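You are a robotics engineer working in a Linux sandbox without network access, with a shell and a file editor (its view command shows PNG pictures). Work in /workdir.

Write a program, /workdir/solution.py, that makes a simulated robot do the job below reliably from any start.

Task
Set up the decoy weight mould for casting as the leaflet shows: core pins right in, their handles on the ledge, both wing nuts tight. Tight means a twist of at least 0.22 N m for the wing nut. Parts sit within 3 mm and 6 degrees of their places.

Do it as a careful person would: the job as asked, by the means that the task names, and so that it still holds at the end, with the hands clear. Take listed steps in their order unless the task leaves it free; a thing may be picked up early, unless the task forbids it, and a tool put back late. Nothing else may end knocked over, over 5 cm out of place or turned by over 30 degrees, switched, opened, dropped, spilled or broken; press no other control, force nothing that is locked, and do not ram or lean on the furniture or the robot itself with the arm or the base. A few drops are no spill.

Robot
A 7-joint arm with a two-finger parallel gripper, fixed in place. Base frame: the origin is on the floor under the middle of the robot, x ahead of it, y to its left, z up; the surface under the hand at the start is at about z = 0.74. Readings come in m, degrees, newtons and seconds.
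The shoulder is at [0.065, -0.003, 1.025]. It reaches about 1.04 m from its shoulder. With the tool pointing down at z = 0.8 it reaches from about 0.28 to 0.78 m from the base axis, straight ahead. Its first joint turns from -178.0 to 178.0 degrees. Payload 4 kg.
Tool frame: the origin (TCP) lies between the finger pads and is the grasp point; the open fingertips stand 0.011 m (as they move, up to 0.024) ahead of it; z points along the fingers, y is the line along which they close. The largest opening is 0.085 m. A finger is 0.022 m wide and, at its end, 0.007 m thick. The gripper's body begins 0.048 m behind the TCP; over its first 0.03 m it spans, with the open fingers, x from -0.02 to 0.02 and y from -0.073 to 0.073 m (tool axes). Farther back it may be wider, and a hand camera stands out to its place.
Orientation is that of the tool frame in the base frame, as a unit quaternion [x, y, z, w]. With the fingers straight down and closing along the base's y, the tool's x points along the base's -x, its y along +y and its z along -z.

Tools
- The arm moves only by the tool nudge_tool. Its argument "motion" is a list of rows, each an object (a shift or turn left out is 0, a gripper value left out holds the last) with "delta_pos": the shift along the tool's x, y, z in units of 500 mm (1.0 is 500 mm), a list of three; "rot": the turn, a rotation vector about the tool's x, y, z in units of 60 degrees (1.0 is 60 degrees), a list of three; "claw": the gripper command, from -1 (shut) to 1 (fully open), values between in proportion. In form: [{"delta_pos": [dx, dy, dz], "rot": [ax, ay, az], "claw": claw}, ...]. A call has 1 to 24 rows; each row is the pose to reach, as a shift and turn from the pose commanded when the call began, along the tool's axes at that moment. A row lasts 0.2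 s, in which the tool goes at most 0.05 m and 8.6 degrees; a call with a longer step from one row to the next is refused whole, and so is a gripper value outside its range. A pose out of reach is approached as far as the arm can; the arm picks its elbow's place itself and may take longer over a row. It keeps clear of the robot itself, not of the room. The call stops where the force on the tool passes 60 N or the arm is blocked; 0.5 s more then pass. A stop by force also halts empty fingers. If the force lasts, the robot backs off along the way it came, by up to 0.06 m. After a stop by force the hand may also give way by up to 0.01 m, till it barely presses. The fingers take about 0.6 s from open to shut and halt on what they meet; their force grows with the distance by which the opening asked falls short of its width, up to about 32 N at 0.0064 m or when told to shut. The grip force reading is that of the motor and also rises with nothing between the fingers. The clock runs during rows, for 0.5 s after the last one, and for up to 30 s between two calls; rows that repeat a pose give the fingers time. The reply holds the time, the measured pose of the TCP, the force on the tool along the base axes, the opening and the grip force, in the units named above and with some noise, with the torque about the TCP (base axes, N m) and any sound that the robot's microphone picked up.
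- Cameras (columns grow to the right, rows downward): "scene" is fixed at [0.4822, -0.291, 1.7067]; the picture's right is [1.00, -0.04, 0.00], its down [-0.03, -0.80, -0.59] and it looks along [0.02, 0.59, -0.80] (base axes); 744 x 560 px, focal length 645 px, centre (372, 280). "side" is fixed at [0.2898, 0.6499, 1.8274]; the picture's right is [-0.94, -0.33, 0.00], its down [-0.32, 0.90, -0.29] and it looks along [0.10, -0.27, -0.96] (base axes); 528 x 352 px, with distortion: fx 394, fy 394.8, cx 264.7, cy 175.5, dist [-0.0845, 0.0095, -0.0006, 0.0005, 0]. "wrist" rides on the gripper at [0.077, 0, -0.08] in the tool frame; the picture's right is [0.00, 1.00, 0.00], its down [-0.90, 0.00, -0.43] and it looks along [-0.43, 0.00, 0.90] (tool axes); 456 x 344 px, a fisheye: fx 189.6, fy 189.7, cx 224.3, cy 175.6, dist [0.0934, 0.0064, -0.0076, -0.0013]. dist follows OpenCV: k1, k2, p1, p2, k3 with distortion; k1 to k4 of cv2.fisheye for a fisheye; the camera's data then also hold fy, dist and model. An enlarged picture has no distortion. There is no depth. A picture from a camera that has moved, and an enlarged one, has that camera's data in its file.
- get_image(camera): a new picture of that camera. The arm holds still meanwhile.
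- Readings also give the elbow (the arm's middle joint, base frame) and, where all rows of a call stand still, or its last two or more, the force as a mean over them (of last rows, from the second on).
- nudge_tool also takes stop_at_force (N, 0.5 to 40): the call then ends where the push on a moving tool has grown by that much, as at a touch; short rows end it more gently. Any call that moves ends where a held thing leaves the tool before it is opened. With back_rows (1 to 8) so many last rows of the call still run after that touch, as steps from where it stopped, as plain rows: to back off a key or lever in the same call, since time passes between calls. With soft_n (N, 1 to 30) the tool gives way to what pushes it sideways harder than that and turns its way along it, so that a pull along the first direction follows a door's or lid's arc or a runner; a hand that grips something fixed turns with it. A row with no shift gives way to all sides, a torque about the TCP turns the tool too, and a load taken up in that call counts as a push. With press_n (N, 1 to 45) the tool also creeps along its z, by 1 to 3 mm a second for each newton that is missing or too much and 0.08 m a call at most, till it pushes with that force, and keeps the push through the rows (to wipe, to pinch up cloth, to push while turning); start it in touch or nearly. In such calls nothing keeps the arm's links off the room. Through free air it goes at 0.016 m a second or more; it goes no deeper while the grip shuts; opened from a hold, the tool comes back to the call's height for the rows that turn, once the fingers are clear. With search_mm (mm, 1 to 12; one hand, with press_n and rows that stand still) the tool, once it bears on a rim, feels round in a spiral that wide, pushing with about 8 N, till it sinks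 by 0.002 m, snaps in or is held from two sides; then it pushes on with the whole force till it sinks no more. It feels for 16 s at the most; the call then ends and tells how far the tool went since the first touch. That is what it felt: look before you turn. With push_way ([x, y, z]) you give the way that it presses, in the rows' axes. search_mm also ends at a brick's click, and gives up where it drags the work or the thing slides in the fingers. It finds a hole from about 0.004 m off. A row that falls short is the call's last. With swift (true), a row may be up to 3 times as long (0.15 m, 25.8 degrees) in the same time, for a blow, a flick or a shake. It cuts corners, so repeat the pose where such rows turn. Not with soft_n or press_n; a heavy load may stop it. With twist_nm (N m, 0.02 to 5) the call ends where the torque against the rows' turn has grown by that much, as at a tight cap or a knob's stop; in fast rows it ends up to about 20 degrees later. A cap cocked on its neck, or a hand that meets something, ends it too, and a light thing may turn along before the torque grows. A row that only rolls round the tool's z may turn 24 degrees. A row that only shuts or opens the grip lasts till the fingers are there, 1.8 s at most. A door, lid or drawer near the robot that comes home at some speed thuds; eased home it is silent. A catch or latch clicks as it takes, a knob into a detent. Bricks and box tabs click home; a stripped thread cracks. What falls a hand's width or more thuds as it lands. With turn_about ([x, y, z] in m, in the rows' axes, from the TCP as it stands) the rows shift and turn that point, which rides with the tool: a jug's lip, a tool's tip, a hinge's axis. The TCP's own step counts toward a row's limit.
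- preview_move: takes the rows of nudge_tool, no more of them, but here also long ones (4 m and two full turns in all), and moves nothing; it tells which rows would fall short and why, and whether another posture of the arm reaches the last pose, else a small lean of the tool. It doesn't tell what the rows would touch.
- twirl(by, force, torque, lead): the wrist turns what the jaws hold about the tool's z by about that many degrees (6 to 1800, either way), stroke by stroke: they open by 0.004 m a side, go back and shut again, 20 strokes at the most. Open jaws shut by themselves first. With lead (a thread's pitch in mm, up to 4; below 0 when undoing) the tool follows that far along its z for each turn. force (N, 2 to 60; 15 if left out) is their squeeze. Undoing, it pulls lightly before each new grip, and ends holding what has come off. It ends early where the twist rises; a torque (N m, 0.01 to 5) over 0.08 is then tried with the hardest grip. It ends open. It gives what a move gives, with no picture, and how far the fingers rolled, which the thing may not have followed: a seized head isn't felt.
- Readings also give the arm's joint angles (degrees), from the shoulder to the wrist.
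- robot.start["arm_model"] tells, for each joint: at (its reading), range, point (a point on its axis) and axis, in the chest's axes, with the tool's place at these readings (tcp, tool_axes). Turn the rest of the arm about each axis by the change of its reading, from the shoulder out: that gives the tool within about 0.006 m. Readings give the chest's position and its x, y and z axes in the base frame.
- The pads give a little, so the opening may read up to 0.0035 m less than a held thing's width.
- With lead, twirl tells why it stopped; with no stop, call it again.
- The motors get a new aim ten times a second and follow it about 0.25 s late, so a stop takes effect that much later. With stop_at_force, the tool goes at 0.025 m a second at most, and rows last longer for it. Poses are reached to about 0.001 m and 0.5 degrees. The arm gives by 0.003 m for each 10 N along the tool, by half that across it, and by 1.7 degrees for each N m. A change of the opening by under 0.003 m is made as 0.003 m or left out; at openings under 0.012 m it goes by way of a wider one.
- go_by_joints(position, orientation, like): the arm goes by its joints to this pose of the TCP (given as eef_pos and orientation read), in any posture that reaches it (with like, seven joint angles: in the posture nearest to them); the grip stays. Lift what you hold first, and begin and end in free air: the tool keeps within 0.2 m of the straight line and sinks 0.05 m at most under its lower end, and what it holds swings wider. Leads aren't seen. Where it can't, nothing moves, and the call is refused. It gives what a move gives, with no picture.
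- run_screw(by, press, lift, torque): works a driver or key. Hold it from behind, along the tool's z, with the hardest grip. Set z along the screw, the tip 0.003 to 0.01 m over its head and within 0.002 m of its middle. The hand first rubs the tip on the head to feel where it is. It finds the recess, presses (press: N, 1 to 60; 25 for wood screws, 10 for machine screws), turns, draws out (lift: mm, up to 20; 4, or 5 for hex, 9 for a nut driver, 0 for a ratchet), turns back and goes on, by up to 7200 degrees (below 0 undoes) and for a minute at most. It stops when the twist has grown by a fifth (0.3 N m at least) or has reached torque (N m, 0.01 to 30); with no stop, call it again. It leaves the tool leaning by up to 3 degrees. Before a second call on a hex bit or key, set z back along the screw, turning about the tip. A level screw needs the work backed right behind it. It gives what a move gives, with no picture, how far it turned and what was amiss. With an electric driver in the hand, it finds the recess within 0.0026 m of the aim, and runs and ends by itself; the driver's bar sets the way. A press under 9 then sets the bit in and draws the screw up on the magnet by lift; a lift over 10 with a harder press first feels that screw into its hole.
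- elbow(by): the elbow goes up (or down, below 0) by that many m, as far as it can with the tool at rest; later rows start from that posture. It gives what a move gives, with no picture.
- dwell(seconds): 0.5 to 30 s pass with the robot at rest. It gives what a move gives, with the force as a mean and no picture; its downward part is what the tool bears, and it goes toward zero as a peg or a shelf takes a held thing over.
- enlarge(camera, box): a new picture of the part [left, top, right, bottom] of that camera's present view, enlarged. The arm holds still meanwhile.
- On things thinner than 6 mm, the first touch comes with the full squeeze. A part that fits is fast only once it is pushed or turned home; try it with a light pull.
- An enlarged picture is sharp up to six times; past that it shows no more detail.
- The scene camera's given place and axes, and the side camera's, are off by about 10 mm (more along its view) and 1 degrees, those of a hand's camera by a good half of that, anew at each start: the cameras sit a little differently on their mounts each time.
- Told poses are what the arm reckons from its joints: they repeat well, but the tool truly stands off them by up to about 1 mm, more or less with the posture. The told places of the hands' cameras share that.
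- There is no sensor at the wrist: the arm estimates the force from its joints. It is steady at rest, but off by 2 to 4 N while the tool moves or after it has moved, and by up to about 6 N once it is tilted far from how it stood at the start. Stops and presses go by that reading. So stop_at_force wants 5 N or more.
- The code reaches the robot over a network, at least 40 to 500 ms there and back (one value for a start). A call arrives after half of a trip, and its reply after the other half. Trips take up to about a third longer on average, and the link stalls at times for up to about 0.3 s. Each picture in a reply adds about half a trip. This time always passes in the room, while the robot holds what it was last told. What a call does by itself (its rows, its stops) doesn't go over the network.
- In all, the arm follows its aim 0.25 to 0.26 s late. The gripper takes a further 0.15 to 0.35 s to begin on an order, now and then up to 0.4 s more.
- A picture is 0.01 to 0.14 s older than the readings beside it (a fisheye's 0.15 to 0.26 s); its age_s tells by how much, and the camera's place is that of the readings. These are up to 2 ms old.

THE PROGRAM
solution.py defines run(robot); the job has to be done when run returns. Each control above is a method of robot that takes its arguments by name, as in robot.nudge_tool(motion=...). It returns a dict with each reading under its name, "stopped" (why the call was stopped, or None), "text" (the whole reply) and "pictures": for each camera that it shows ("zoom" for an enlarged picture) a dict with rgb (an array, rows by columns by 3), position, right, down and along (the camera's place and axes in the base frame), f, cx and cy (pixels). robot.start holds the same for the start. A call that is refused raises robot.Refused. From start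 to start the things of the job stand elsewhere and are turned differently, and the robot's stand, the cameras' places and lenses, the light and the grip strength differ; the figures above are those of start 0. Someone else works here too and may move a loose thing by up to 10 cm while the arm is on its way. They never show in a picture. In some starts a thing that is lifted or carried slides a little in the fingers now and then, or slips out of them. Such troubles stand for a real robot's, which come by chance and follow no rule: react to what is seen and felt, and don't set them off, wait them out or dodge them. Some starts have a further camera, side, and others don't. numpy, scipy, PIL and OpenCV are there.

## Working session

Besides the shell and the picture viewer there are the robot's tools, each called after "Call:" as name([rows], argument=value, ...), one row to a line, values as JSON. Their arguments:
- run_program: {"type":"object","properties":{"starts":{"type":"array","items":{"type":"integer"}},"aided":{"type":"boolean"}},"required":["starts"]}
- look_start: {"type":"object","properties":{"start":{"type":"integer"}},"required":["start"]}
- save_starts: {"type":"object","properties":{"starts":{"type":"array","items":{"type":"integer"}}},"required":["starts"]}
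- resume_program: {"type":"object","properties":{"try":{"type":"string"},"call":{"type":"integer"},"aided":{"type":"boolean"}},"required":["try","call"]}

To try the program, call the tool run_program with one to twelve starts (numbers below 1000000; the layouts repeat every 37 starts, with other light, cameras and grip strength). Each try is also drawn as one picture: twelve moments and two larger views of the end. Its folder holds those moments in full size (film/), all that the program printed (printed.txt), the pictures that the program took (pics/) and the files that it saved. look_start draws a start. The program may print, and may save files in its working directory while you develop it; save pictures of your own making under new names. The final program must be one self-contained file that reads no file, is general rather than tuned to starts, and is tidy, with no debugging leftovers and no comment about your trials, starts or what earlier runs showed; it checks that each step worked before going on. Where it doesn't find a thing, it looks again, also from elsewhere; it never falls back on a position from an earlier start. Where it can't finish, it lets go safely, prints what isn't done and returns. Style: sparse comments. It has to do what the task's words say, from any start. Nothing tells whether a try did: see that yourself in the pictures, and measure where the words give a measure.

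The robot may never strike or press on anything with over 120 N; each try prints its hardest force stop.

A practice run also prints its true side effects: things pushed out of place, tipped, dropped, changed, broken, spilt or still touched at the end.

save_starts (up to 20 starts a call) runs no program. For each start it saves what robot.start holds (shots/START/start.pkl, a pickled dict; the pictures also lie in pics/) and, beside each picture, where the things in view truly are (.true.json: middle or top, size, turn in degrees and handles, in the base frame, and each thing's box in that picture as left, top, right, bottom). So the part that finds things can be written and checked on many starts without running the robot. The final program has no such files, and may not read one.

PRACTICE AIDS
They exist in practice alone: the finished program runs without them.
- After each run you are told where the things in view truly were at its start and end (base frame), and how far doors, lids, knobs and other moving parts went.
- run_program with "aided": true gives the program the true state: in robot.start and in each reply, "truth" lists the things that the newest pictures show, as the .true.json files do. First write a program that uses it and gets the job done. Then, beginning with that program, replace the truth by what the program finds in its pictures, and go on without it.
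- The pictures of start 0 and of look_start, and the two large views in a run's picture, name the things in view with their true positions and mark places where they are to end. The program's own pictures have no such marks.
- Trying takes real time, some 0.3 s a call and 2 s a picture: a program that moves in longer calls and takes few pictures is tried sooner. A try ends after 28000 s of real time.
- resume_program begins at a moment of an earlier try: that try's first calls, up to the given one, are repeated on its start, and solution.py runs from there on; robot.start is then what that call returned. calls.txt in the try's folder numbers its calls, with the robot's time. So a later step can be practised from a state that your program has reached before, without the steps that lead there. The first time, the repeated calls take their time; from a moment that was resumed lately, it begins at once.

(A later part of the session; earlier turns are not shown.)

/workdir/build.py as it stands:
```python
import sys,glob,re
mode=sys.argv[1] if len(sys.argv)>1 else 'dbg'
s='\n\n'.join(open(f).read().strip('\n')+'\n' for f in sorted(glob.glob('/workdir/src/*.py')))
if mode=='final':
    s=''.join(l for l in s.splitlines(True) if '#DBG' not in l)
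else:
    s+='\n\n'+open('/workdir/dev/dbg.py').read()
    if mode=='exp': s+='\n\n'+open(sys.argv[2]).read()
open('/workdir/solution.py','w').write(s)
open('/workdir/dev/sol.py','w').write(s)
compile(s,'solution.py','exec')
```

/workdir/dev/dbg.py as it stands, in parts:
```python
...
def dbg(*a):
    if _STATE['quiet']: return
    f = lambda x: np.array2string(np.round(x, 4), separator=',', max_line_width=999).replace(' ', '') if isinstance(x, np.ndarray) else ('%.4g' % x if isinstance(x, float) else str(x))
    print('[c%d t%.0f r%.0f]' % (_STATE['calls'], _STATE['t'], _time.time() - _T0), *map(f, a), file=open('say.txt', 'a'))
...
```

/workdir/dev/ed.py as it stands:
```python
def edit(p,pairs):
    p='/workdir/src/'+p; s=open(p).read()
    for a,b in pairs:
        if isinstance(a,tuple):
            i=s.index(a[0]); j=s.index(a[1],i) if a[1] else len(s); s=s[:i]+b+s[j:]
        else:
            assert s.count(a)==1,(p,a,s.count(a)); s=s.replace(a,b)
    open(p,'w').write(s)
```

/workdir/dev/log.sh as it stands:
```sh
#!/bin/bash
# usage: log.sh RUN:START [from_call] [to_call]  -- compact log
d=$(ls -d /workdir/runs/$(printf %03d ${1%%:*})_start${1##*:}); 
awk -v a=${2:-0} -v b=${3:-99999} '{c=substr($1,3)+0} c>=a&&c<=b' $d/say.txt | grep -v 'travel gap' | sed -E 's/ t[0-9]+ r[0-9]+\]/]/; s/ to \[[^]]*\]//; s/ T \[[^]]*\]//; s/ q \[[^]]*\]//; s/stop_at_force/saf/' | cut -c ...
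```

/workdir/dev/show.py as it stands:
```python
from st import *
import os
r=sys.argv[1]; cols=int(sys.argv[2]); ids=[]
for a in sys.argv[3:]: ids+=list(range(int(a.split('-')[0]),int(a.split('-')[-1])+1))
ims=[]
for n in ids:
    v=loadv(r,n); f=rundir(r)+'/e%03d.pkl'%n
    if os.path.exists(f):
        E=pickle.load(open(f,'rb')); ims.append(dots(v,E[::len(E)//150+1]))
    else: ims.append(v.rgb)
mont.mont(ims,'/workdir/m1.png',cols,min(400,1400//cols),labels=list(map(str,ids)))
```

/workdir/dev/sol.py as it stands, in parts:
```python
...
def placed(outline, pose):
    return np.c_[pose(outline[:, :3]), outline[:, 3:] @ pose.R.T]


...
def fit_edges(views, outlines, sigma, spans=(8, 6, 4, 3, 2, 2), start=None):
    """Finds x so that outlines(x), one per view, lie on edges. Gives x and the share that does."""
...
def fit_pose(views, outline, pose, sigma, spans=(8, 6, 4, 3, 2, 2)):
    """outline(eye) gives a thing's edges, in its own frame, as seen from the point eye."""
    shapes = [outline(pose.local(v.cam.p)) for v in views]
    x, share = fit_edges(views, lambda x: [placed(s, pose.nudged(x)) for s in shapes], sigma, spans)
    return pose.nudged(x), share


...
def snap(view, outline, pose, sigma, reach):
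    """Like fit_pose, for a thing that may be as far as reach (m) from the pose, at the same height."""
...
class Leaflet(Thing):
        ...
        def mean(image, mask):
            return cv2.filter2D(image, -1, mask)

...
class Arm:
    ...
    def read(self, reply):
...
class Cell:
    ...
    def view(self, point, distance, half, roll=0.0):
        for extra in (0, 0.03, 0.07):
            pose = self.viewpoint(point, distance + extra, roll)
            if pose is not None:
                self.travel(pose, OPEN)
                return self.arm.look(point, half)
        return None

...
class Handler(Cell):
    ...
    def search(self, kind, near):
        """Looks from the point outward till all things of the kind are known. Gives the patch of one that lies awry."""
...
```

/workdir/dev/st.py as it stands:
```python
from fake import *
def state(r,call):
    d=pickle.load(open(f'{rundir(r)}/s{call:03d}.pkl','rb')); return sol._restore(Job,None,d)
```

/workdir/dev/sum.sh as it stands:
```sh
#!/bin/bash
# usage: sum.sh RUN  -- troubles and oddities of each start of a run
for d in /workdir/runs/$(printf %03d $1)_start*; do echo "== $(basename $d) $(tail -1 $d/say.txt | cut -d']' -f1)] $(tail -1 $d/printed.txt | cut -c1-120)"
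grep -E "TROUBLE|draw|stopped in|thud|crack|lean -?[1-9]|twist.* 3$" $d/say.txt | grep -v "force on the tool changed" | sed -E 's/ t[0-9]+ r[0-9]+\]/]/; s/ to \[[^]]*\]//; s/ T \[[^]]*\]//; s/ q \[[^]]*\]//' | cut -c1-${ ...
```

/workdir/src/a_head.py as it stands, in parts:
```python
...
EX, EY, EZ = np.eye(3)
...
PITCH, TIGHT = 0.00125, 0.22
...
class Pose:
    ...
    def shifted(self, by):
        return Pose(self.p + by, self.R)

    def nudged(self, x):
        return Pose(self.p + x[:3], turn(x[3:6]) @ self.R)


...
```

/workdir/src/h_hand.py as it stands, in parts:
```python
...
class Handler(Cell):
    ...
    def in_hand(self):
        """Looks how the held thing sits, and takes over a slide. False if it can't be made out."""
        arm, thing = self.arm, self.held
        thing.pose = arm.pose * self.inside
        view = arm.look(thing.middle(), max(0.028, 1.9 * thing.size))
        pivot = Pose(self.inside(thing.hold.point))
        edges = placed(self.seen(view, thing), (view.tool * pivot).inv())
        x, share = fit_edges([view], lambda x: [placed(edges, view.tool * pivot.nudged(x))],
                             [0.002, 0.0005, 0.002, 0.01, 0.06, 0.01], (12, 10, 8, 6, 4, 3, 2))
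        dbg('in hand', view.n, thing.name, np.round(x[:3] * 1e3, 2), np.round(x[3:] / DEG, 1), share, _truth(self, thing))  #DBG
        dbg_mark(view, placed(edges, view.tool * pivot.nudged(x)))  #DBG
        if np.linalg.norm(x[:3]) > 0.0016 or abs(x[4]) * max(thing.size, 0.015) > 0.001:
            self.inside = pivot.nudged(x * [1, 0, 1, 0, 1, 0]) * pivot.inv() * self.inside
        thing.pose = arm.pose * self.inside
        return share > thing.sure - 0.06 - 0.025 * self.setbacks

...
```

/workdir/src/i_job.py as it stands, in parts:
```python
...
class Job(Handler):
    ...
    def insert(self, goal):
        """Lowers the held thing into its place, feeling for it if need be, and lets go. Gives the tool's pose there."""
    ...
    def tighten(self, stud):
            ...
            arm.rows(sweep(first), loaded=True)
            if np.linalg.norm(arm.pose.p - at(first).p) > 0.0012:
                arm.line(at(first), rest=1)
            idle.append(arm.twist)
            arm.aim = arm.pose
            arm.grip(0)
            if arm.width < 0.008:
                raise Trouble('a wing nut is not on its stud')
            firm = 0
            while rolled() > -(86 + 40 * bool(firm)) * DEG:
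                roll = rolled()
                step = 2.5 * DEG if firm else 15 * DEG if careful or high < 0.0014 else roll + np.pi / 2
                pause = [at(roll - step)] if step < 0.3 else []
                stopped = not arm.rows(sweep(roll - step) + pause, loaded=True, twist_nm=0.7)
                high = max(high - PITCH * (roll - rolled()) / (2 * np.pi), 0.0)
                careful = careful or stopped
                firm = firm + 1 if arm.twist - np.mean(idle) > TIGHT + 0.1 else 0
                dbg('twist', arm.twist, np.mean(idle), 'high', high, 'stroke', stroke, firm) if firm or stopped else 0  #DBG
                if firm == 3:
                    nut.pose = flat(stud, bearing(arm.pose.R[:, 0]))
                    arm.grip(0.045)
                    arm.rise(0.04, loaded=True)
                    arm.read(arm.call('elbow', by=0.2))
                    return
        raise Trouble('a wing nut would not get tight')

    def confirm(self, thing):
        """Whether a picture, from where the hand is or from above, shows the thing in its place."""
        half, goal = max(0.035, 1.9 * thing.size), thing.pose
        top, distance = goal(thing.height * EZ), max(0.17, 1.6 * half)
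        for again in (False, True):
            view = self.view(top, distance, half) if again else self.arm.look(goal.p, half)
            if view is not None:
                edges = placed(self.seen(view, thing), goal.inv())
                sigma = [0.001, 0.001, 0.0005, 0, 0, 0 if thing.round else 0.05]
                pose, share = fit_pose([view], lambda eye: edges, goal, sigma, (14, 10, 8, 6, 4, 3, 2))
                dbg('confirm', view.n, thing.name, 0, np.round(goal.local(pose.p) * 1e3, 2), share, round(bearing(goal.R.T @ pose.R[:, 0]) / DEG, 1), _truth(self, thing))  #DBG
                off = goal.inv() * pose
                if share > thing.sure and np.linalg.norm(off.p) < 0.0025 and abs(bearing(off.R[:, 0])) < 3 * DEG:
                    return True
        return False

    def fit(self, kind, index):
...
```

Call:
run_program(starts=[80,81,84,85,86,88], aided=true)

```text
start 80: the program ran to its end; ended at 831 s after 450 calls; force stops 0; side effects: none; picture: runs/025_start80/film.png
truly, at the start (base frame, m): guide pin middle [0.644, 0.378, 0.76], turned -87.0 degrees; guide pin middle [0.541, 0.218, 0.756], turned 60.0 degrees; core pin middle [0.459, 0.38, 0.748], turned -128.0 degrees; pouring cup middle [0.52, 0.019, 0.755], turned -2.0 degrees; core pin middle [0.501, 0.319, 0.748], turned 92.0 degrees; pouring cup middle [0.756, 0.009, 0.755], turned -21.0 degrees; core pin middle [0.465, 0.263, 0.748], turned -81.0 degrees; pouring cup middle [0.731, 0.13, 0.755], turned -141.0 degrees; core pin middle [0.471, 0.121, 0.748], turned -110.0 degrees; pouring cup middle [0.667, 0.157, 0.755], turned 45.0 degrees; mould top middle [0.604, -0.172, 0.751], turned -169.0 degrees; brass collar middle [0.77, -0.272,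 0.744], turned -29.0 degrees; brass collar middle [0.681, -0.408, 0.744], turned -72.0 degrees; wing nut middle [0.408, -0.048, 0.75], turned 35.0 degrees; wing nut middle [0.434, -0.136, 0.75], turned -171.0 degrees
truly, at the end (base frame, m): guide pin middle [0.616, -0.05, 0.766], turned -133.0 degrees; core pin middle [0.613, -0.028, 0.766], turned -90.0 degrees; pouring cup middle [0.63, 0.035, 0.794], turned 73.0 degrees; core pin middle [0.613, 0.004, 0.766], turned -91.0 degrees; pouring cup middle [0.63, 0.003, 0.794], turned 69.0 degrees; core pin middle [0.612, 0.036, 0.766], turned -91.0 degrees; pouring cup middle [0.63, -0.029, 0.794], turned 128.0 degrees; core pin middle [0.612, 0.068, 0.766], turned -90.0 degrees; pouring cup middle [0.63, 0.068, 0.794], turned 84.0 degrees; mould top middle [0.63, 0.019, 0.777], turned -90.0 degrees; brass collar middle [0.63, 0.111, 0.792], turned 1.0 degrees; brass collar middle [0.631, -0.072, 0.792], turned -42.0 degrees; wing nut middle [0.63, 0.112, 0.806], turned 106.0 degrees; wing nut middle [0.63, -0.072, 0.806], turned -76.0 degrees; decoy weight mould leaflet middle [0.893, -0.02, 0.873], turned -89.0 degrees; pin block middle [0.669, 0.329, 0.746], turned -87.0 degrees
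The mould is set up.

start 81: the program ran to its end; ended at 900 s after 484 calls; force stops 0; side effects: none; picture: runs/025_start81/film.png
truly, at the start (base frame, m): guide pin middle [0.4, 0.569, 0.76], turned -58.0 degrees; guide pin middle [0.391, 0.231, 0.756], turned 35.0 degrees; core pin middle [0.145, 0.473, 0.748], turned 101.0 degrees; pouring cup middle [0.739, 0.264, 0.755], turned -36.0 degrees; core pin middle [0.248, 0.442, 0.748], turned 174.0 degrees; pouring cup middle [0.598, 0.458, 0.755], turned 61.0 degrees; core pin middle [0.438, 0.344, 0.748], turned -34.0 degrees; pouring cup middle [0.091, 0.415, 0.755], turned 11.0 degrees; core pin middle [0.395, 0.392, 0.748], turned -17.0 degrees; pouring cup middle [0.457, 0.213, 0.755], turned 47.0 degrees; mould top middle [0.818, 0.099, 0.751], turned -78.0 degrees; brass collar middle [0.646, -0.123, 0.744], turned -96.0 degrees; brass collar middle [0.689, 0.289, 0.744], turned 40.0 degrees; wing nut middle [0.554, -0.012, 0.75], turned 136.0 degrees; wing nut middle [0.704, -0.03, 0.75], turned 65.0 degrees; pin block middle [0.445, 0.538, 0.746], turned -58.0 degrees
truly, at the end (base frame, m): guide pin middle [0.612, 0.189, 0.766], turned -103.0 degrees; core pin middle [0.594, 0.202, 0.766], turned -45.0 degrees; pouring cup middle [0.561, 0.259, 0.794], turned -81.0 degrees; core pin middle [0.549, 0.247, 0.766], turned -45.0 degrees; pouring cup middle [0.584, 0.237, 0.794], turned 39.0 degrees; core pin middle [0.526, 0.27, 0.766], turned -45.0 degrees; pouring cup middle [0.606, 0.214, 0.794], turned -96.0 degrees; core pin middle [0.571, 0.224, 0.766], turned -46.0 degrees; pouring cup middle [0.539, 0.282, 0.794], turned 39.0 degrees; mould top middle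 [0.572, 0.248, 0.777], turned -45.0 degrees; brass collar middle [0.638, 0.183, 0.792], turned -66.0 degrees; brass collar middle [0.508, 0.314, 0.792], turned 41.0 degrees; wing nut middle [0.508, 0.313, 0.806], turned -48.0 degrees; wing nut middle [0.638, 0.183, 0.806], turned 98.0 degrees; decoy weight mould leaflet middle [0.812, 0.432, 0.873], turned -46.0 degrees; pin block middle [0.445, 0.538, 0.746], turned -58.0 degrees
The mould is set up.

start 84: the program ran to its end; ended at 928 s after 476 calls; force stops 0; side effects: none; picture: runs/025_start84/film.png
truly, at the start (base frame, m): guide pin middle [0.296, 0.603, 0.76], turned -44.0 degrees; guide pin middle [0.368, 0.533, 0.76], turned -44.0 degrees; core pin middle [0.144, 0.543, 0.748], turned 41.0 degrees; pouring cup middle [0.236, 0.583, 0.755], turned -142.0 degrees; core pin middle [0.217, 0.44, 0.748], turned 131.0 degrees; pouring cup middle [0.533, 0.491, 0.755], turned 151.0 degrees; core pin middle [0.3, 0.447, 0.748], turned -45.0 degrees; pouring cup middle [0.3, 0.387, 0.755], turned 136.0 degrees; core pin middle [0.441, 0.257, 0.748], turned -60.0 degrees; pouring cup middle [0.308, 0.334, 0.755], turned 52.0 degrees; mould top middle [0.756, 0.151, 0.751], turned 31.0 degrees; brass collar middle [0.735, -0.064, 0.744], turned -166.0 degrees; brass collar middle [0.34, 0.247, 0.744], turned -152.0 degrees; wing nut middle [0.498, 0.204, 0.75], turned -86.0 degrees; wing nut middle [0.569, 0.1, 0.75], turned 6.0 degrees; pin block middle [0.347, 0.584, 0.746], turned -44.0 degrees
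truly, at the end (base frame, m): guide pin middle [0.577, 0.294, 0.766], turned -88.0 degrees; core pin middle [0.559, 0.307, 0.766], turned -45.0 degrees; pouring cup middle [0.572, 0.32, 0.794], turned 102.0 degrees; core pin middle [0.537, 0.33, 0.766], turned -45.0 degrees; pouring cup middle [0.504, 0.388, 0.794], turned 129.0 degrees; core pin middle [0.514, 0.353, 0.766], turned -45.0 degrees; pouring cup middle [0.55, 0.343, 0.794], turned 36.0 degrees; core pin middle [0.491, 0.375, 0.766], turned -45.0 degrees; pouring cup middle [0.526, 0.365, 0.794], turned -38.0 degrees; mould top middle [0.538, 0.354, 0.777], turned -45.0 degrees; brass collar middle [0.603, 0.289, 0.792], turned -135.0 degrees; brass collar middle [0.472, 0.419, 0.792], turned -152.0 degrees; wing nut middle [0.472, 0.419, 0.806], turned -53.0 degrees; wing nut middle [0.602, 0.289, 0.806], turned 121.0 degrees; decoy weight mould leaflet middle [0.755, 0.526, 0.873], turned -56.0 degrees; pin block middle [0.347, 0.584, 0.746], turned -44.0 degrees
The mould is set up.

start 85: the program ran to its end; ended at 1127 s after 534 calls; force stops 0; side effects: none; picture: runs/025_start85/film.png
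truly, at the start (base frame, m): guide pin middle [0.31, 0.604, 0.756], turned -177.0 degrees; guide pin middle [0.452, 0.472, 0.76], turned -69.0 degrees; core pin middle [0.118, 0.503, 0.748], turned 16.0 degrees; pouring cup middle [0.537, 0.463, 0.755], turned 110.0 degrees; core pin middle [0.328, 0.433, 0.748], turned -35.0 degrees; pouring cup middle [0.409, 0.332, 0.755], turned -104.0 degrees; core pin middle [0.328, 0.355, 0.748], turned -36.0 degrees; pouring cup middle [0.397, 0.115, 0.755], turned -152.0 degrees; core pin middle [0.345, 0.227, 0.748], turned 133.0 degrees; pouring cup middle [0.554, 0.379, 0.755], turned 145.0 degrees; mould top middle [0.848, -0.05, 0.751], turned 37.0 degrees; brass collar middle [0.664, 0.05, 0.744], turned -171.0 degrees; brass collar middle [0.563, 0.11, 0.744], turned -114.0 degrees; wing nut middle [0.689, -0.06, 0.75], turned -69.0 degrees; wing nut middle [0.656, -0.102, 0.75], turned 11.0 degrees
truly, at the end (base frame, m): guide pin middle [0.613, 0.188, 0.766], turned 135.0 degrees; core pin middle [0.595, 0.201, 0.766], turned -45.0 degrees; pouring cup middle [0.607, 0.215, 0.794], turned 95.0 degrees; core pin middle [0.572, 0.224, 0.766], turned -46.0 degrees; pouring cup middle [0.539, 0.282, 0.794], turned -120.0 degrees; core pin middle [0.549, 0.247, 0.766], turned -46.0 degrees; pouring cup middle [0.585, 0.237, 0.794], turned 49.0 degrees; core pin middle [0.527, 0.269, 0.766], turned -45.0 degrees; pouring cup middle [0.562, 0.26, 0.794], turned 83.0 degrees; mould top middle [0.573, 0.248, 0.777], turned -45.0 degrees; brass collar middle [0.638, 0.183, 0.792], turned -155.0 degrees; brass collar middle [0.508, 0.313, 0.792], turned -100.0 degrees; wing nut middle [0.508, 0.313, 0.806], turned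 99.0 degrees; wing nut middle [0.638, 0.183, 0.806], turned 100.0 degrees; decoy weight mould leaflet middle [0.807, 0.371, 0.873], turned -36.0 degrees; pin block middle [0.455, 0.527, 0.746], turned -69.0 degrees
The mould is set up.

start 86: the program ran to its end; ended at 965 s after 507 calls; force stops 0; side effects: none; picture: runs/025_start86/film.png
truly, at the start (base frame, m): guide pin middle [0.338, 0.621, 0.76], turned -45.0 degrees; guide pin middle [0.389, 0.446, 0.756], turned 109.0 degrees; core pin middle [0.191, 0.646, 0.748], turned 81.0 degrees; pouring cup middle [0.489, 0.638, 0.755], turned -7.0 degrees; core pin middle [0.243, 0.558, 0.748], turned -33.0 degrees; pouring cup middle [0.261, 0.696, 0.755], turned -37.0 degrees; core pin middle [0.287, 0.466, 0.748], turned -39.0 degrees; pouring cup middle [0.421, 0.702, 0.755], turned 93.0 degrees; core pin middle [0.377, 0.357, 0.748], turned -11.0 degrees; pouring cup middle [0.706, 0.254, 0.755], turned -111.0 degrees; mould top middle [0.844, 0.092, 0.751], turned 26.0 degrees; brass collar middle [0.801, 0.294, 0.744], turned -172.0 degrees; brass collar middle [0.531, 0.12, 0.744], turned -110.0 degrees; wing nut middle [0.484, 0.247, 0.75], turned -85.0 degrees; wing nut middle [0.694, 0.094, 0.75], turned -120.0 degrees
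truly, at the end (base frame, m): guide pin middle [0.612, 0.329, 0.766], turned -75.0 degrees; core pin middle [0.595, 0.343, 0.766], turned -45.0 degrees; pouring cup middle [0.539, 0.423, 0.794], turned -51.0 degrees; core pin middle [0.572, 0.366, 0.766], turned -45.0 degrees; pouring cup middle [0.607, 0.355, 0.794], turned 59.0 degrees; core pin middle [0.549, 0.388, 0.766], turned -46.0 degrees; pouring cup middle [0.584, 0.378, 0.794], turned 3.0 degrees; core pin middle [0.526, 0.411, 0.766], turned -45.0 degrees; pouring cup middle [0.561, 0.401, 0.794], turned -141.0 degrees; mould top middle [0.573, 0.389, 0.777], turned -45.0 degrees; brass collar middle [0.507, 0.454, 0.792], turned -143.0 degrees; brass collar middle [0.638, 0.325, 0.792], turned -95.0 degrees; wing nut middle [0.508, 0.454, 0.806], turned -55.0 degrees; wing nut middle [0.638, 0.324, 0.806], turned -72.0 degrees; decoy weight mould leaflet middle [0.768, 0.618, 0.873], turned -51.0 degrees; pin block middle [0.389, 0.601, 0.746], turned -45.0 degrees
The mould is set up.

start 88: the program ran to its end; ended at 1044 s after 583 calls; force stops 0; side effects: none; picture: runs/025_start88/film.png
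truly, at the start (base frame, m): guide pin middle [0.253, 0.623, 0.756], turned 88.0 degrees; guide pin middle [0.384, 0.45, 0.76], turned -43.0 degrees; core pin middle [0.18, 0.624, 0.748], turned -15.0 degrees; pouring cup middle [0.246, 0.471, 0.755], turned -70.0 degrees; core pin middle [0.189, 0.414, 0.748], turned 95.0 degrees; pouring cup middle [0.357, 0.261, 0.755], turned -115.0 degrees; core pin middle [0.242, 0.353, 0.748], turned -49.0 degrees; pouring cup middle [0.441, 0.682, 0.755], turned 60.0 degrees; core pin middle [0.297, 0.297, 0.748], turned -41.0 degrees; pouring cup middle [0.482, 0.416, 0.755], turned -94.0 degrees; mould top middle [0.849, 0.109, 0.751], turned 115.0 degrees; brass collar middle [0.633, 0.15, 0.744], turned 64.0 degrees; brass collar middle [0.739, 0.245, 0.744], turned -18.0 degrees; wing nut middle [0.607, 0.093, 0.75], turned -101.0 degrees; wing nut middle [0.704, 0.06, 0.75], turned 178.0 degrees
truly, at the end (base frame, m): guide pin middle [0.577, 0.224, 0.766], turned 43.0 degrees; core pin middle [0.559, 0.237, 0.766], turned -45.0 degrees; pouring cup middle [0.549, 0.272, 0.794], turned -176.0 degrees; core pin middle [0.536, 0.26, 0.766], turned -45.0 degrees; pouring cup middle [0.572, 0.249, 0.794], turned 37.0 degrees; core pin middle [0.514, 0.282, 0.766], turned -45.0 degrees; pouring cup middle [0.527, 0.295, 0.794], turned -37.0 degrees; core pin middle [0.491, 0.305, 0.766], turned -45.0 degrees; pouring cup middle [0.505, 0.317, 0.794], turned -143.0 degrees; mould top middle [0.538, 0.283, 0.777], turned 135.0 degrees; brass collar middle [0.473, 0.348, 0.792], turned 114.0 degrees; brass collar middle [0.603, 0.218, 0.792], turned -19.0 degrees; wing nut middle [0.472, 0.348, 0.806], turned -54.0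 degrees; wing nut middle [0.602, 0.218, 0.806], turned -100.0 degrees; decoy weight mould leaflet middle [0.788, 0.437, 0.873], turned -47.0 degrees; pin block middle [0.363, 0.5, 0.746], turned -43.0 degrees
The mould is set up.
```

```bash
cd /workdir/dev; ./sum.sh 25 | grep -v "plan .* lean"; ls ../runs/025_start88 | grep -v pkl; cat ../runs/025_start88/printed.txt | cut -c1-300
```

```text
== 025_start80 [c450 t831 r1017] The mould is set up.
[c286] twist 0.73 0.1183 high 0.0004684 stroke 11 3
[c367] twist 0.82 0.1045 high 0.0005075 stroke 10 3
== 025_start81 [c484 t900 r1058] The mould is set up.
[c169] draw 0.3044 7 hooked True None
[c314] twist 0.33 -0.0008333 high 0.0004529 stroke 11 3
[c404] twist 0.67 0.02 high 0.0004093 stroke 11 3
== 025_start84 [c476 t928 r1081] The mould is set up.
[c292] twist 0.48 0.04917 high 0.0004043 stroke 11 3
[c380] twist 0.45 0.03083 high 0.0004413 stroke 11 3
[c443] rows 24  err [-5.8,7.6,-0.5] [0.4,-0.2,3.] F [0.4,-2.,-2.1] w 0 stopped in row 24: the held thing left the tool 
[c444] TROUBLE a pouring cup slipped out of the fingers
== 025_start85 [c534 t1127 r1264] The mould is set up.
[c63] rows 24  err [0.5,86.,0.6] [0.1,0.,4.7] F [-0.5,0.3,-0.1] w 0 stopped in row 16: the held thing left the tool 
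[c64] TROUBLE a guide pin slipped out of the fingers
[c316] twist 0.23 -0.1425 high 0.0003415 stroke 11 3
[c403] twist 0.51 -0.1675 high 0.0004153 stroke 11 3
[c416] TROUBLE a pouring cup sits askew in the fingers
[c469] rows 24  err [-103.,-72.9,-45.3] [-0.7,-0.2,25.1] F [-1.1,0.5,0.8] w 0 stopped in row 10: the held thing left the tool 
[c470] TROUBLE a pouring cup slipped out of the fingers
== 025_start86 [c507 t965 r1118] The mould is set up.
[c176] rows 24  err [-0.3,0.5,0.2] [-0.,-0.,-0.1] F [-1.,1.,-0.5] w 0 stopped in row 24: the held thing left the tool 
[c177] TROUBLE a brass collar slipped out of the fingers
[c302] twist 0.27 -0.06417 high 0.0004027 stroke 11 3
[c392] twist 0.41 -0.06167 high 0.000397 stroke 11 3
[c460] rows 24  err [-44.4,93.5,0.1] [0.8,-0.5,20.2] F [-2.,1.2,0.1] w 0 stopped in row 14: the held thing left the tool 
[c461] TROUBLE a pouring cup slipped out of the fingers
== 025_start88 [c583 t1044 r1214] The mould is set up.
[c157] draw 0.4444 9 hooked True None
[c231] rows 24  err [37.1,-35.1,-0.1] [0.1,-0.2,-9.3] F [1.6,0.3,1.3] w 0 stopped in row 19: the held thing left the tool 
[c232] TROUBLE a wing nut slipped out of the fingers
[c322] twist 0.55 0.02333 high 0.0004165 stroke 11 3
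[c412] twist 0.6 0.04 high 0.0003268 stroke 11 3
[c442] TROUBLE a pouring cup sits askew in the fingers
[c512] TROUBLE a pouring cup is not seen in its place
[c524] TROUBLE a pouring cup has left its place
calls.txt
film
film.png
pics
printed.txt
say.txt
solution.py
The mould is set up.
```

```bash
cd /workdir; python3 - <<'E'
import re,glob
for r,a,b in (('025_start85',232,318),('025_start81',230,316),('025_start86',220,304),('025_start80',204,288)):
    out=[]
    for l in open(f'runs/{r}/say.txt'):
        m=re.match(r'\[c(\d+) .*\] rows (\d+) (.*?)to .* T \[([^\]]*)\] w ([\d.]+)',l)
        if m and a<=int(m[1])<=b:
            tw='twist' in m[3]; T=float(m[4].split(',')[2])
            if tw: out.append('%.2f%s'%(T,'!' if 'stopped' in l else ''))
            elif int(m[2])>5: out.append('(%.2f)'%T)
    print(r,' '.join(out))
E
cd dev; W=170 ./log.sh 25:88 430 545 | grep -v '\] rows [0-9]*  err.*w [0-9.]* *$' | cut -c1-170; W=170 ./log.sh 25:85 408 417 | grep -v '\] rows'
```

```text
025_start85 (-0.10) (-0.20) (-0.10) (-0.27) (-0.12) (-0.10) (-0.14) (-0.15) (-0.25) -0.12 (-0.13) -0.11 (-0.13) -0.12 (0.00) -0.35 (-0.15) 0.00 (-0.27) -0.05 (-0.13) -0.14 (-0.23) 0.01 (0.06) -0.07 (-0.16) 0.01 (-0.16) -0.02 -0.29 -0.18 -0.10 0.00 -0.13 -0.11 -0.18 -0.15 -0.09 -0.04 -0.01 (-0.18) -0.13 0.14 0.36 0.54 0.23
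025_start81 (0.04) (0.09) (0.12) (-0.02) (0.00) (0.15) (0.06) (0.04) (0.08) -0.07 (0.04) 0.06 (-0.06) -0.08 (-0.04) -0.04 (0.06) 0.13 (-0.04) -0.02 (-0.04) 0.14 (0.07) 0.03 (0.07) 0.08 (0.04) -0.01 (0.03) 0.19 -0.02 0.09 -0.02 0.03 0.08 0.04 0.01 0.10 0.04 -0.04 0.14 (0.07) 0.44 0.35 0.33
025_start86 (-0.11) (-0.09) (0.03) (-0.12) (0.04) (-0.04) (-0.05) (-0.05) 0.08 (-0.07) -0.12 (-0.04) 0.16 (0.04) -0.14 (0.01) -0.07 (-0.07) -0.15 (-0.08) -0.11 (0.06) -0.12 (-0.13) 0.01 (-0.17) -0.13 (-0.17) -0.09 -0.14 -0.08 -0.13 -0.05 0.06 -0.09 0.03 -0.12 0.02 -0.08 -0.16 (-0.14) 0.16 0.35 0.50 0.27
025_start80 (0.17) (0.14) (0.18) (0.14) (0.05) (0.21) (0.15) (0.16) (0.13) 0.14 (0.06) 0.15 (0.09) 0.13 (0.08) 0.07 (0.28) 0.00 (0.16) 0.18 (0.08) 0.07 (0.20) 0.04 (0.00) 0.19 (0.11) 0.19 (0.14) 0.04 0.14 0.18 0.11 0.17 0.10 0.05 0.05 0.07 0.09 0.10 0.36 (0.12) 0.69 0.54 0.73
[c431] confirm 97 pouring cup 0 [0.57,1.31,-0.1] 0.7523 0 ('truth', [2.3, -0.1, -0.7], -143.0, 0)
[c433] scan 98 [('pouring cup', 0, [0.98, 0.83], [-0.6, 0.1, 0.2])]
[c433] plan pouring cup lean 0 slack 0.018 cost 0.5722
[c435] standoff 99 pouring cup snap [0.13,0.1,0.] 0.743 both [0.,-0.04,-0.3,0.,0.,0.] 0.7869 ('truth', [0.6, -0.1, -0.2], -115.0, 0)
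[c437] rows 5 {'saf': 8} err [-0.,-0.3,-0.3] [-0.1,-0.,0.4] F [-0.9,0.2,1.6] w 0.0451  
[c438] gripped 0.024 off [-0.26,0.21,0.09]
[c439] rows 5 {'saf': 20} err [0.1,-0.1,0.4] [0.,0.,0.] F [-1.8,-0.7,-0.8] w 0.024  
[c442] in hand 100 pouring cup [0.7,-0.61,0.54] [-0.1,3.1,0.] 0.2569 ('truth', [0.5, 0.2, -6.6], 173.0, 1)
[c442] TROUBLE a pouring cup sits askew in the fingers
[c443] elbow [44.5,45.3,22.1,81.5,-18.8,56.7,-47.3]
[c445] rows 12 {'saf': 6} err [0.4,0.5,22.5] [-0.,-0.,-0.] F [-1.1,-0.2,2.3] w 0.024 stopped in row 7: the force on the tool changed by as much as was asked 
[c449] scan 101 [('pouring cup', 0, [0.97, 0.78], [118.1, -25.4, 0.2])]
[c452] confirm 103 pouring cup 0 [0.25,1.64,0.04] 0.7419 0 ('truth', [2.3, -0.1, -0.7], -143.0, 0)
[c454] scan 104 [('pouring cup', 0, [0.98, 0.81], [118.1, -25.9, 0.2])]
[c454] plan pouring cup lean 0 slack 0.018 cost 0.5735
[c456] standoff 105 pouring cup snap [0.09,0.22,0.] 0.7079 both [-0.06,0.08,-0.28,0.,0.,0.] 0.7141 ('truth', [0.9, -0.1, -0.2], -127.0, 0)
[c458] rows 5 {'saf': 8} err [0.3,-0.2,-0.2] [-0.1,-0.3,0.3] F [-0.4,-0.1,-1.5] w 0.0451  
[c459] gripped 0.024 off [-0.12,0.27,-0.]
[c460] rows 5 {'saf': 20} err [0.7,-0.3,0.2] [0.,0.,0.] F [-0.2,-1.8,-1.1] w 0.024  
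[c462] in hand 106 pouring cup [-0.16,-0.13,-1.21] [0.,1.9,-0.] 0.298 ('truth', [0.4, -0.2, 2.5], 173.0, 3)
[c463] sight 107 [0.81,0.75,0.75,-0.34,0.52,-0.91] 0.556
[c465] rows 8 {'saf': 7} err [0.6,-0.3,-0.5] [-0.5,-0.1,-0.2] F [-0.3,-1.5,-0.7] w 0.024  
[c465] down [0.59,1.3,-0.79] -0.001532
[c468] confirm 108 pouring cup 0 [-0.01,1.12,0.11] 0.699 0 ('truth', [1.7, 0.5, -0.7], 173.0, 0)
[c470] scan 109 [('pouring cup', 0, [1.0, 0.82], [-0.5, 0.7, 0.2])]
[c470] plan pouring cup lean 0 slack 0.018 cost 0.5503
[c472] standoff 110 pouring cup snap [-0.21,-0.06,0.] 0.66 both [-0.15,0.01,0.09,0.,0.,0.] 0.6955 ('truth', [0.5, -0.7, -0.2], -70.0, 0)
[c474] rows 5 {'saf': 8} err [0.1,0.7,-0.5] [0.,0.,-0.2] F [-0.2,1.5,2.] w 0.0451  
[c475] gripped 0.0257 off [0.58,-0.17,0.47]
[c476] rows 5 {'saf': 20} err [-0.1,0.7,0.2] [0.,0.,0.] F [-0.3,-0.2,-1.5] w 0.0257  
[c480] in hand 111 pouring cup [-0.37,0.03,0.04] [-0.2,-0.3,0.] 0.5852 ('truth', [0.8, -0.7, -0.1], -176.0, 1)
[c481] sight 112 [0.75,0.36,0.37,-1.,0.26,-1.82] 0.4419
[c483] rows 8 {'saf': 7} err [0.1,-0.,0.8] [-0.1,-0.1,-0.2] F [-1.,-1.,1.5] w 0.0257  
[c483] down [-0.53,0.85,0.21] -0.000159
[c486] confirm 113 pouring cup 0 [-0.69,0.12,0.54] 0.6543 0 ('truth', [1.0, 0.1, -0.7], -176.0, 0)
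[c488] scan 114 [('pouring cup', 0, [1.0, 0.92], [-1.3, -0.0, 0.2])]
[c488] plan pouring cup lean 13 slack 0.018 cost 0.5625
[c490] standoff 115 pouring cup snap [0.32,0.64,0.] 0.6196 both [0.38,0.75,0.39,0.,0.,0.] 0.4747 ('truth', [1.3, 0.0, -0.2], 60.0, 0)
[c492] rows 5 {'saf': 8} err [0.1,0.1,0.6] [-0.1,-0.,0.1] F [-1.9,0.6,0.5] w 0.0451  
[c493] gripped 0.0259 off [0.3,0.02,-0.73]
[c494] rows 5 {'saf': 20} err [0.,0.6,0.6] [0.1,-0.1,-0.] F [0.4,-1.3,-0.1] w 0.0259  
[c498] in hand 116 pouring cup [0.11,-0.18,-0.04] [0.2,0.2,0.] 0.7333 ('truth', [0.7, 0.2, -0.3], -30.0, 0)
[c499] sight 117 [1.08,0.36,0.8,0.12,1.21,-1.7] 0.4092
[c501] rows 8 {'saf': 7} err [0.3,0.4,0.4] [-0.1,0.,0.] F [-0.3,0.4,0.5] w 0.0259  
[c501] down [-0.66,1.39,0.21] -0.0005826
[c504] confirm 118 pouring cup 0 [0.07,0.03,0.01] 0.1273 0 ('truth', [2.4, 0.7, -0.7], -30.0, 0)
[c505] elbow [43.4,41.7,19.2,84.2,-1.9,49.2,-58.2]
[c507] confirm 119 pouring cup 0 [0.1,-0.98,0.02] 0.2743 0 ('truth', [2.4, 0.7, -0.7], -30.0, 0)
[c510] rows 5 {'saf': 8} err [0.4,-0.1,-0.1] [0.,0.2,0.2] F [1.5,-1.4,0.6] w 0.0317  
[c511] gripped 0.0259 off [0.53,0.06,-0.08]
[c512] rows 4 {'saf': 20} err [0.5,0.6,0.1] [0.1,-0.,0.] F [0.3,-1.2,-0.8] w 0.0259  
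[c512] TROUBLE a pouring cup is not seen in its place
[c514] rows 12 {'saf': 6} err [0.3,-0.4,18.4] [-0.2,-0.,-0.1] F [0.2,0.5,1.4] w 0.0259 stopped in row 8: the force on the tool changed by as much as was asked 
[c518] scan 120 [('pouring cup', 0, [1.0, 0.76], [117.9, -56.1, 0.2])]
[c521] confirm 122 pouring cup 0 [0.49,1.68,-0.02] 0.7404 0 ('truth', [2.3, -0.1, -0.7], -143.0, 0)
[c522] confirm 123 pouring cup 0 [0.19,-0.49,-0.07] 0.2559 0 ('truth', [1.7, 0.5, -0.7], 173.0, 0)
[c524] confirm 124 pouring cup 0 [-0.48,-1.01,0.06] 0.2874 0 ('truth', [1.7, 0.5, -0.7], 173.0, 0)
[c524] TROUBLE a pouring cup has left its place
[c526] scan 125 [('pouring cup', 0, [0.99, 0.84], [118.0, -55.8, 0.2])]
[c526] patch 125 pouring cup 551 [0.5234,0.2935,0.7962]
[c528] scan 126 []
[c528] patch 126 pouring cup 618 [0.5242,0.2941,0.7962]
[c528] gather pouring cup width 0.02615 z 0.048 lean 0 slack 0.02
[c531] rows 10 {'saf': 8} err [-0.2,-0.7,0.2] [-0.1,-0.1,0.1] F [-0.3,-0.1,-0.4] w 0.0463  
[c532] gripped 0.024 off [-0.76,1.55,-1.17]
[c533] rows 11 {'saf': 20} err [0.,-0.8,0.3] [-0.,-0.,0.2] F [-0.4,-0.1,-0.5] w 0.024  
[c535] rows 8 {'saf': 6} err [0.5,0.2,9.3] [-0.,-0.2,-0.4] F [-0.1,-0.8,2.5] w 0.024 stopped in row 8: the force on the tool changed by as much as was asked 
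[c539] scan 127 [('pouring cup', 0, [0.97, 0.74], [58.8, 4.6, 0.2]), ('pouring cup', 0, [0.97, 0.62], [117.8, -55.8, 0.2])]
[c542] confirm 129 pouring cup 0 [0.29,1.63,0.06] 0.7234 0 ('truth', [2.3, -0.1, -0.7], -143.0, 0)
[c543] confirm 130 pouring cup 0 [-1.04,0.11,-0.09] 0.7841 0 ('truth', [1.0, 0.1, -0.7], -176.0, 0)
[c545] scan 131 [('pouring cup', 0, [0.97, 0.84], [117.9, -56.5, 0.2])]
[c545] plan pouring cup lean 0 slack 0.018 cost 0.5722
[c408] scan 90 [('pouring cup', 0, [0.98, 0.93], [1.8, 1.0, 0.5])]
[c408] plan pouring cup lean 0 slack 0.018 cost 0.358
[c410] standoff 91 pouring cup snap [0.23,-0.,0.] 0.7553 both [0.06,-0.05,-0.24,0.,0.,0.] 0.7378 ('truth', [-1.8, -1.0, -0.5], 145.0, 0)
[c413] gripped 0.0245 off [0.52,-0.13,-0.46]
[c416] in hand 92 pouring cup [1.56,0.21,-1.77] [-0.1,0.7,0.] 0.2184 ('truth', [-1.6, 0.3, 1.7], 143.0, 1)
[c416] TROUBLE a pouring cup sits askew in the fingers
```

```bash
cd /workdir/dev; python3 show.py 25:88 4 100 106 118 119 123 124 108 116; python3 - <<'E'
import re,glob
for d in sorted(glob.glob('/workdir/runs/02[45]*')):
    L=open(d+'/say.txt').read().split('\n')
    for i,l in enumerate(L):
        m=re.search(r'\] twist ([-\d.]+) ([-\d.e]+) .* 3$',l)
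        if m:
            idle=float(m[2]); out=[]
            for k in L[i-12:i]:
                n=re.search(r'rows (\d+) .*twist_nm.* err \[[^]]*\] \[([^]]*)\] .* T \[([^\]]*)\] w ([\d.]+) q \[([^]]*)\]',k)
                if n: out.append('%.2f/%s/%.1f'%(float(n[3].split(',')[2])-idle,n[5].split(',')[-1],1e3*float(n[4])))
            print(d[-7:],' '.join(out[-5:]))
E
```

```text
start37 -0.17/73/16.0 0.15/65/14.8 0.61/57/14.8 0.48/55/15.2 0.62/53/15.2
start37 0.11/-61/14.8 0.09/68/14.8 0.53/60/15.2 0.40/58/15.2 0.46/56/15.2
start41 0.11/-35/15.6 -0.06/-49/14.8 0.34/79/15.2 0.49/78/15.2 0.53/76/15.2
start41 0.36/60/15.2 0.31/58/15.2 0.70/51/16.0 0.82/49/16.0 0.82/48/16.4
start46 0.08/52/15.5 0.03/43/14.8 0.66/33/15.1 0.63/31/15.1 0.50/30/15.1
start46 0.20/-56/14.4 0.11/-69/14.4 0.46/-83/14.8 0.37/-85/15.1 0.43/-87/15.1
start54 0.36/-40/14.8 0.28/-42/14.8 0.39/-53/15.2 0.52/-55/15.2 0.59/-56/15.2
start54 -0.04/-58/14.8 0.31/70/14.8 0.46/61/14.8 0.73/59/15.2 0.63/57/15.2
start80 -0.02/-39/14.5 0.24/-53/14.8 0.57/72/15.1 0.42/70/15.1 0.61/69/15.1
start80 0.17/-27/14.8 0.13/-38/14.8 0.52/-51/14.8 0.51/-53/15.1 0.72/-54/15.1
start81 -0.04/-33/14.7 0.14/-45/14.7 0.44/83/14.7 0.35/81/14.7 0.33/80/14.7
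start81 0.40/70/14.7 0.26/68/15.2 0.52/61/15.6 0.68/60/15.6 0.65/59/15.6
start84 0.13/-58/14.8 0.30/70/14.8 0.44/63/15.5 0.61/61/15.5 0.43/60/15.5
start84 -0.00/-48/14.8 -0.04/-62/14.8 0.37/68/15.2 0.45/66/15.2 0.42/65/15.2
start85 0.01/78/15.5 0.28/70/14.9 0.50/58/15.2 0.68/56/15.2 0.37/55/15.2
start85 0.21/-57/14.9 0.29/73/14.9 0.51/64/14.9 0.57/63/15.2 0.68/61/15.2
start86 -0.10/-64/14.9 0.22/67/15.2 0.41/59/15.2 0.56/57/15.2 0.33/56/15.2
start86 -0.10/-74/14.9 0.05/60/14.9 0.46/50/14.9 0.32/48/14.9 0.47/47/14.9
start88 0.39/82/15.1 0.30/81/15.1 0.60/75/16.1 0.70/73/16.1 0.53/72/16.1
start88 -0.04/65/14.9 0.25/58/14.4 0.68/46/14.9 0.64/45/14.9 0.56/44/14.9
```

View /workdir/m1.png

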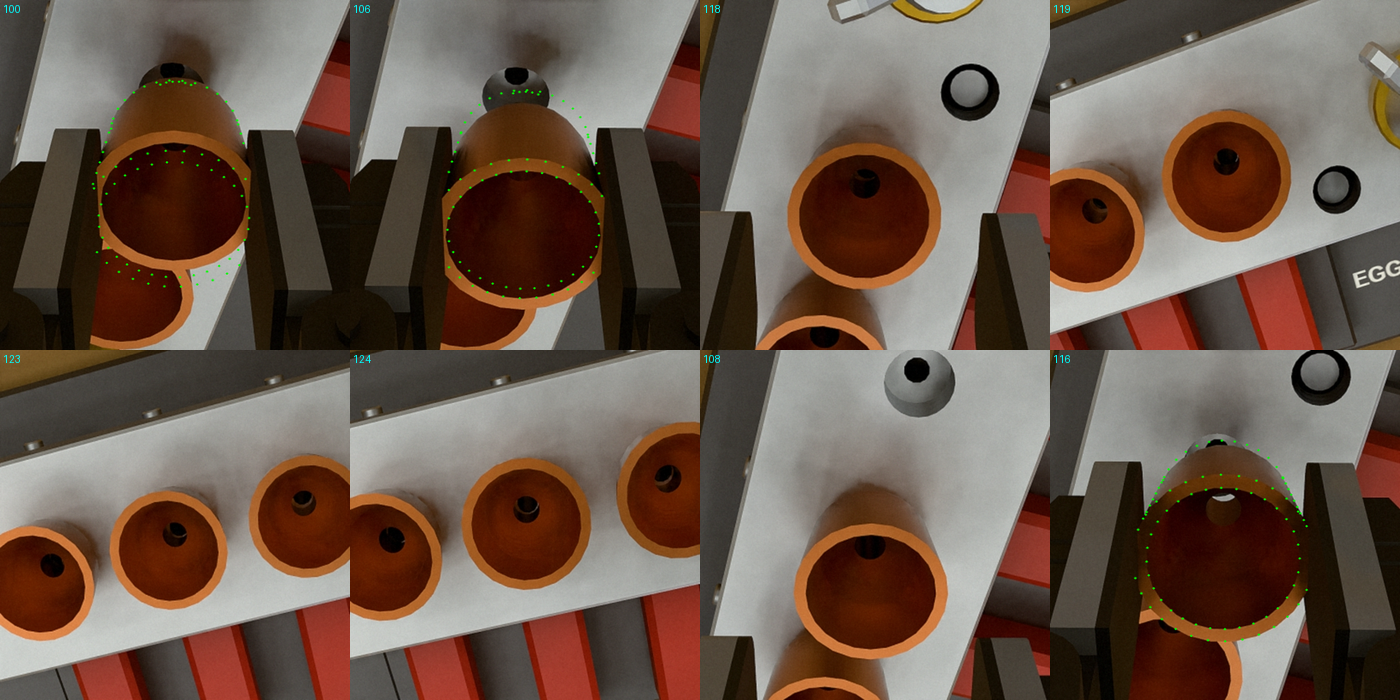

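```bash
cd /workdir/dev; cat > /tmp/p3.py <<'E'
import sys; sys.path.insert(0,'/workdir/dev')
from ed import edit
edit('h_hand.py',[
(("        x, share = fit_edges([view], lambda x: [placed(edges, view.tool * pivot.nudged(x))],","        dbg('in hand'"),
"""        sigma, fits = [0.002, 0.0005, 0.002, 0.01, 0.06, 0.01], []
        for slid in (0, 0.002, -0.002, 0.004, -0.004, 0.007):
            start = pivot.shifted(slid * EZ)
            x, share = fit_edges([view], lambda x: [placed(edges, view.tool * start.nudged(x))], sigma,
                                 (6, 4, 3, 2) if slid else (12, 10, 8, 6, 4, 3, 2))
            fits.append((share - 0.08 * bool(slid), x + slid * np.eye(6)[2]))
        share, x = max(fits, key=lambda fit: fit[0])
"""),
])
edit('i_job.py',[
("""                pose, share = fit_pose([view], lambda eye: edges, goal, sigma, (14, 10, 8, 6, 4, 3, 2))
""","""                pose, share = max(fit_pose([view], lambda eye: edges, goal, sigma, (14, 10, 8, 6, 4, 3, 2)),
                                  snap(view, lambda eye: edges, goal, sigma, 0.0025), key=lambda fit: fit[1])
"""),
("np.linalg.norm(off.p) < 0.0025","np.linalg.norm(off.p) < 0.003"),
("            firm = 0\n","            firm = []\n"),
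("""                firm = firm + 1 if arm.twist - np.mean(idle) > TIGHT + 0.1 else 0
""","""                twist = arm.twist - np.mean(idle)
                firm = firm + [twist] if twist > TIGHT + 0.1 else []
"""),
("'stroke', stroke, firm) if firm or stopped","'stroke', stroke, np.round(firm, 2), len(firm)) if firm or stopped"),
("                if firm == 3:\n","                if len(firm) > 5 or len(firm) > 2 and np.mean(firm[-3:]) > TIGHT + 0.2:\n"),
])
E
python3 /tmp/p3.py; cd ..; python3 build.py; cd dev; sed -i 's/twist\.\* 3\$/twist.* [3-6]$/' sum.sh; sed -n 1,57p dbg.py
```

```text
import pickle as _pk, time as _time
_T0 = _time.time()
_STATE = dict(n=0, calls=0, t=0, quiet=False)
def dbg(*a):
    if _STATE['quiet']: return
    f = lambda x: np.array2string(np.round(x, 4), separator=',', max_line_width=999).replace(' ', '') if isinstance(x, np.ndarray) else ('%.4g' % x if isinstance(x, float) else str(x))
    print('[c%d t%.0f r%.0f]' % (_STATE['calls'], _STATE['t'], _time.time() - _T0), *map(f, a), file=open('say.txt', 'a'))
def dbg_view(v, tag='', **k):
    _STATE['n'] += 1
    v.n = _STATE['n']
    ok, jpg = cv2.imencode('.png', v.rgb)
    _pk.dump(dict(png=jpg, f=v.f, c=v.c, p0=v.p0, R0=v.R0, fix=v.fix, tag=tag, calls=_STATE['calls'], **k), open('v%03d.pkl' % v.n, 'wb'))
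def _err(cell, t):
    T = [u for u in (cell.arm.robot.start.get('truth') or []) if u['name'] == t.name]
    m = t.pose([0, .0275, .008]) if isinstance(t, Core) else t.middle()
    if not T: return np.round(m, 3).tolist()
    return np.round(min((m - u['centre'] for u in T), key=np.linalg.norm) * 1e3, 1).tolist()
def _truth(cell, t):
    """True pose of the nearest same-named thing, relative to the believed one."""
    T = [u for u in (cell.arm.last.get('truth') or []) if u['name'] == t.name]
    m = t.pose([0, .0275, .008]) if isinstance(t, Core) else t.middle()
    if not T: return ''
    u = min(T, key=lambda u: np.linalg.norm(m - u['centre']))
    return 'truth', np.round((u['centre'] - m) * 1e3, 1).tolist(), u['yaw'], u['tilt']
def dbg_mark(v, edges):
    _pk.dump(edges, open('e%03d.pkl' % v.n, 'wb'))
def _pack(o):
    if isinstance(o, Pose): return ('Pose', o.p, o.R)
    if isinstance(o, Stray): return None
    if isinstance(o, Thing): return ('Thing', id(o), type(o).__name__, {k: _pack(v) for k, v in o.__dict__.items()})
    if isinstance(o, type): return ('Kind', o.__name__)
    if isinstance(o, tuple): return ('Tuple', tuple(_pack(x) for x in o))
    if isinstance(o, list): return [_pack(x) for x in o]
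    if isinstance(o, dict): return {_pack(k): _pack(v) for k, v in o.items()}
    if isinstance(o, View): return ('View', cv2.imencode('.png', o.rgb)[1], o.f, o.c, o.p0, o.R0, o.fix)
    if isinstance(o, np.random.Generator): return None
    return o
def _unpack(o, memo):
    if isinstance(o, tuple) and len(o) and isinstance(o[0], str) and o[0] == 'View':
        return View(dict(rgb=cv2.imdecode(o[1], 1), f=o[2], cx=o[3][0] + .5, cy=o[3][1] + .5, position=o[4], right=o[5][:, 0], down=o[5][:, 1], along=o[5][:, 2]), o[6])
    if isinstance(o, tuple) and len(o) and isinstance(o[0], str) and o[0] == 'Pose': return Pose(o[1], o[2])
    if isinstance(o, tuple) and len(o) and isinstance(o[0], str) and o[0] == 'Thing':
        if o[1] not in memo:
            t = memo[o[1]] = object.__new__(globals()[o[2]]); t.__dict__.update({k: _unpack(v, memo) for k, v in o[3].items()})
        return memo[o[1]]
    if isinstance(o, tuple) and len(o) and isinstance(o[0], str) and o[0] == 'Kind': return globals()[o[1]]
    if isinstance(o, tuple) and len(o) and isinstance(o[0], str) and o[0] == 'Tuple': return tuple(_unpack(x, memo) for x in o[1])
    if isinstance(o, list): return [_unpack(x, memo) for x in o]
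    if isinstance(o, dict): return {_unpack(k, memo): _unpack(v, memo) for k, v in o.items()}
    return o
def dbg_state(c):
    a = c.arm
    lens = {k: v for k, v in a.lens.items() if k != 'rgb'}
    d = dict(cell=_pack({k: v for k, v in c.__dict__.items() if k != 'arm'}), shape=a.lens['rgb'].shape, n=_STATE['n'], calls=_STATE['calls'],
             arm=_pack(dict({k: v for k, v in a.__dict__.items() if k not in ('robot', 'reply', 'last', 'lens')}, lens=lens, offsets=a.offsets[-9:],
                            reply={k: v for k, v in a.reply.items() if k not in ('pictures', 'truth')})))
    _pk.dump(d, open('s%03d.pkl' % _STATE['calls'], 'wb'))
```

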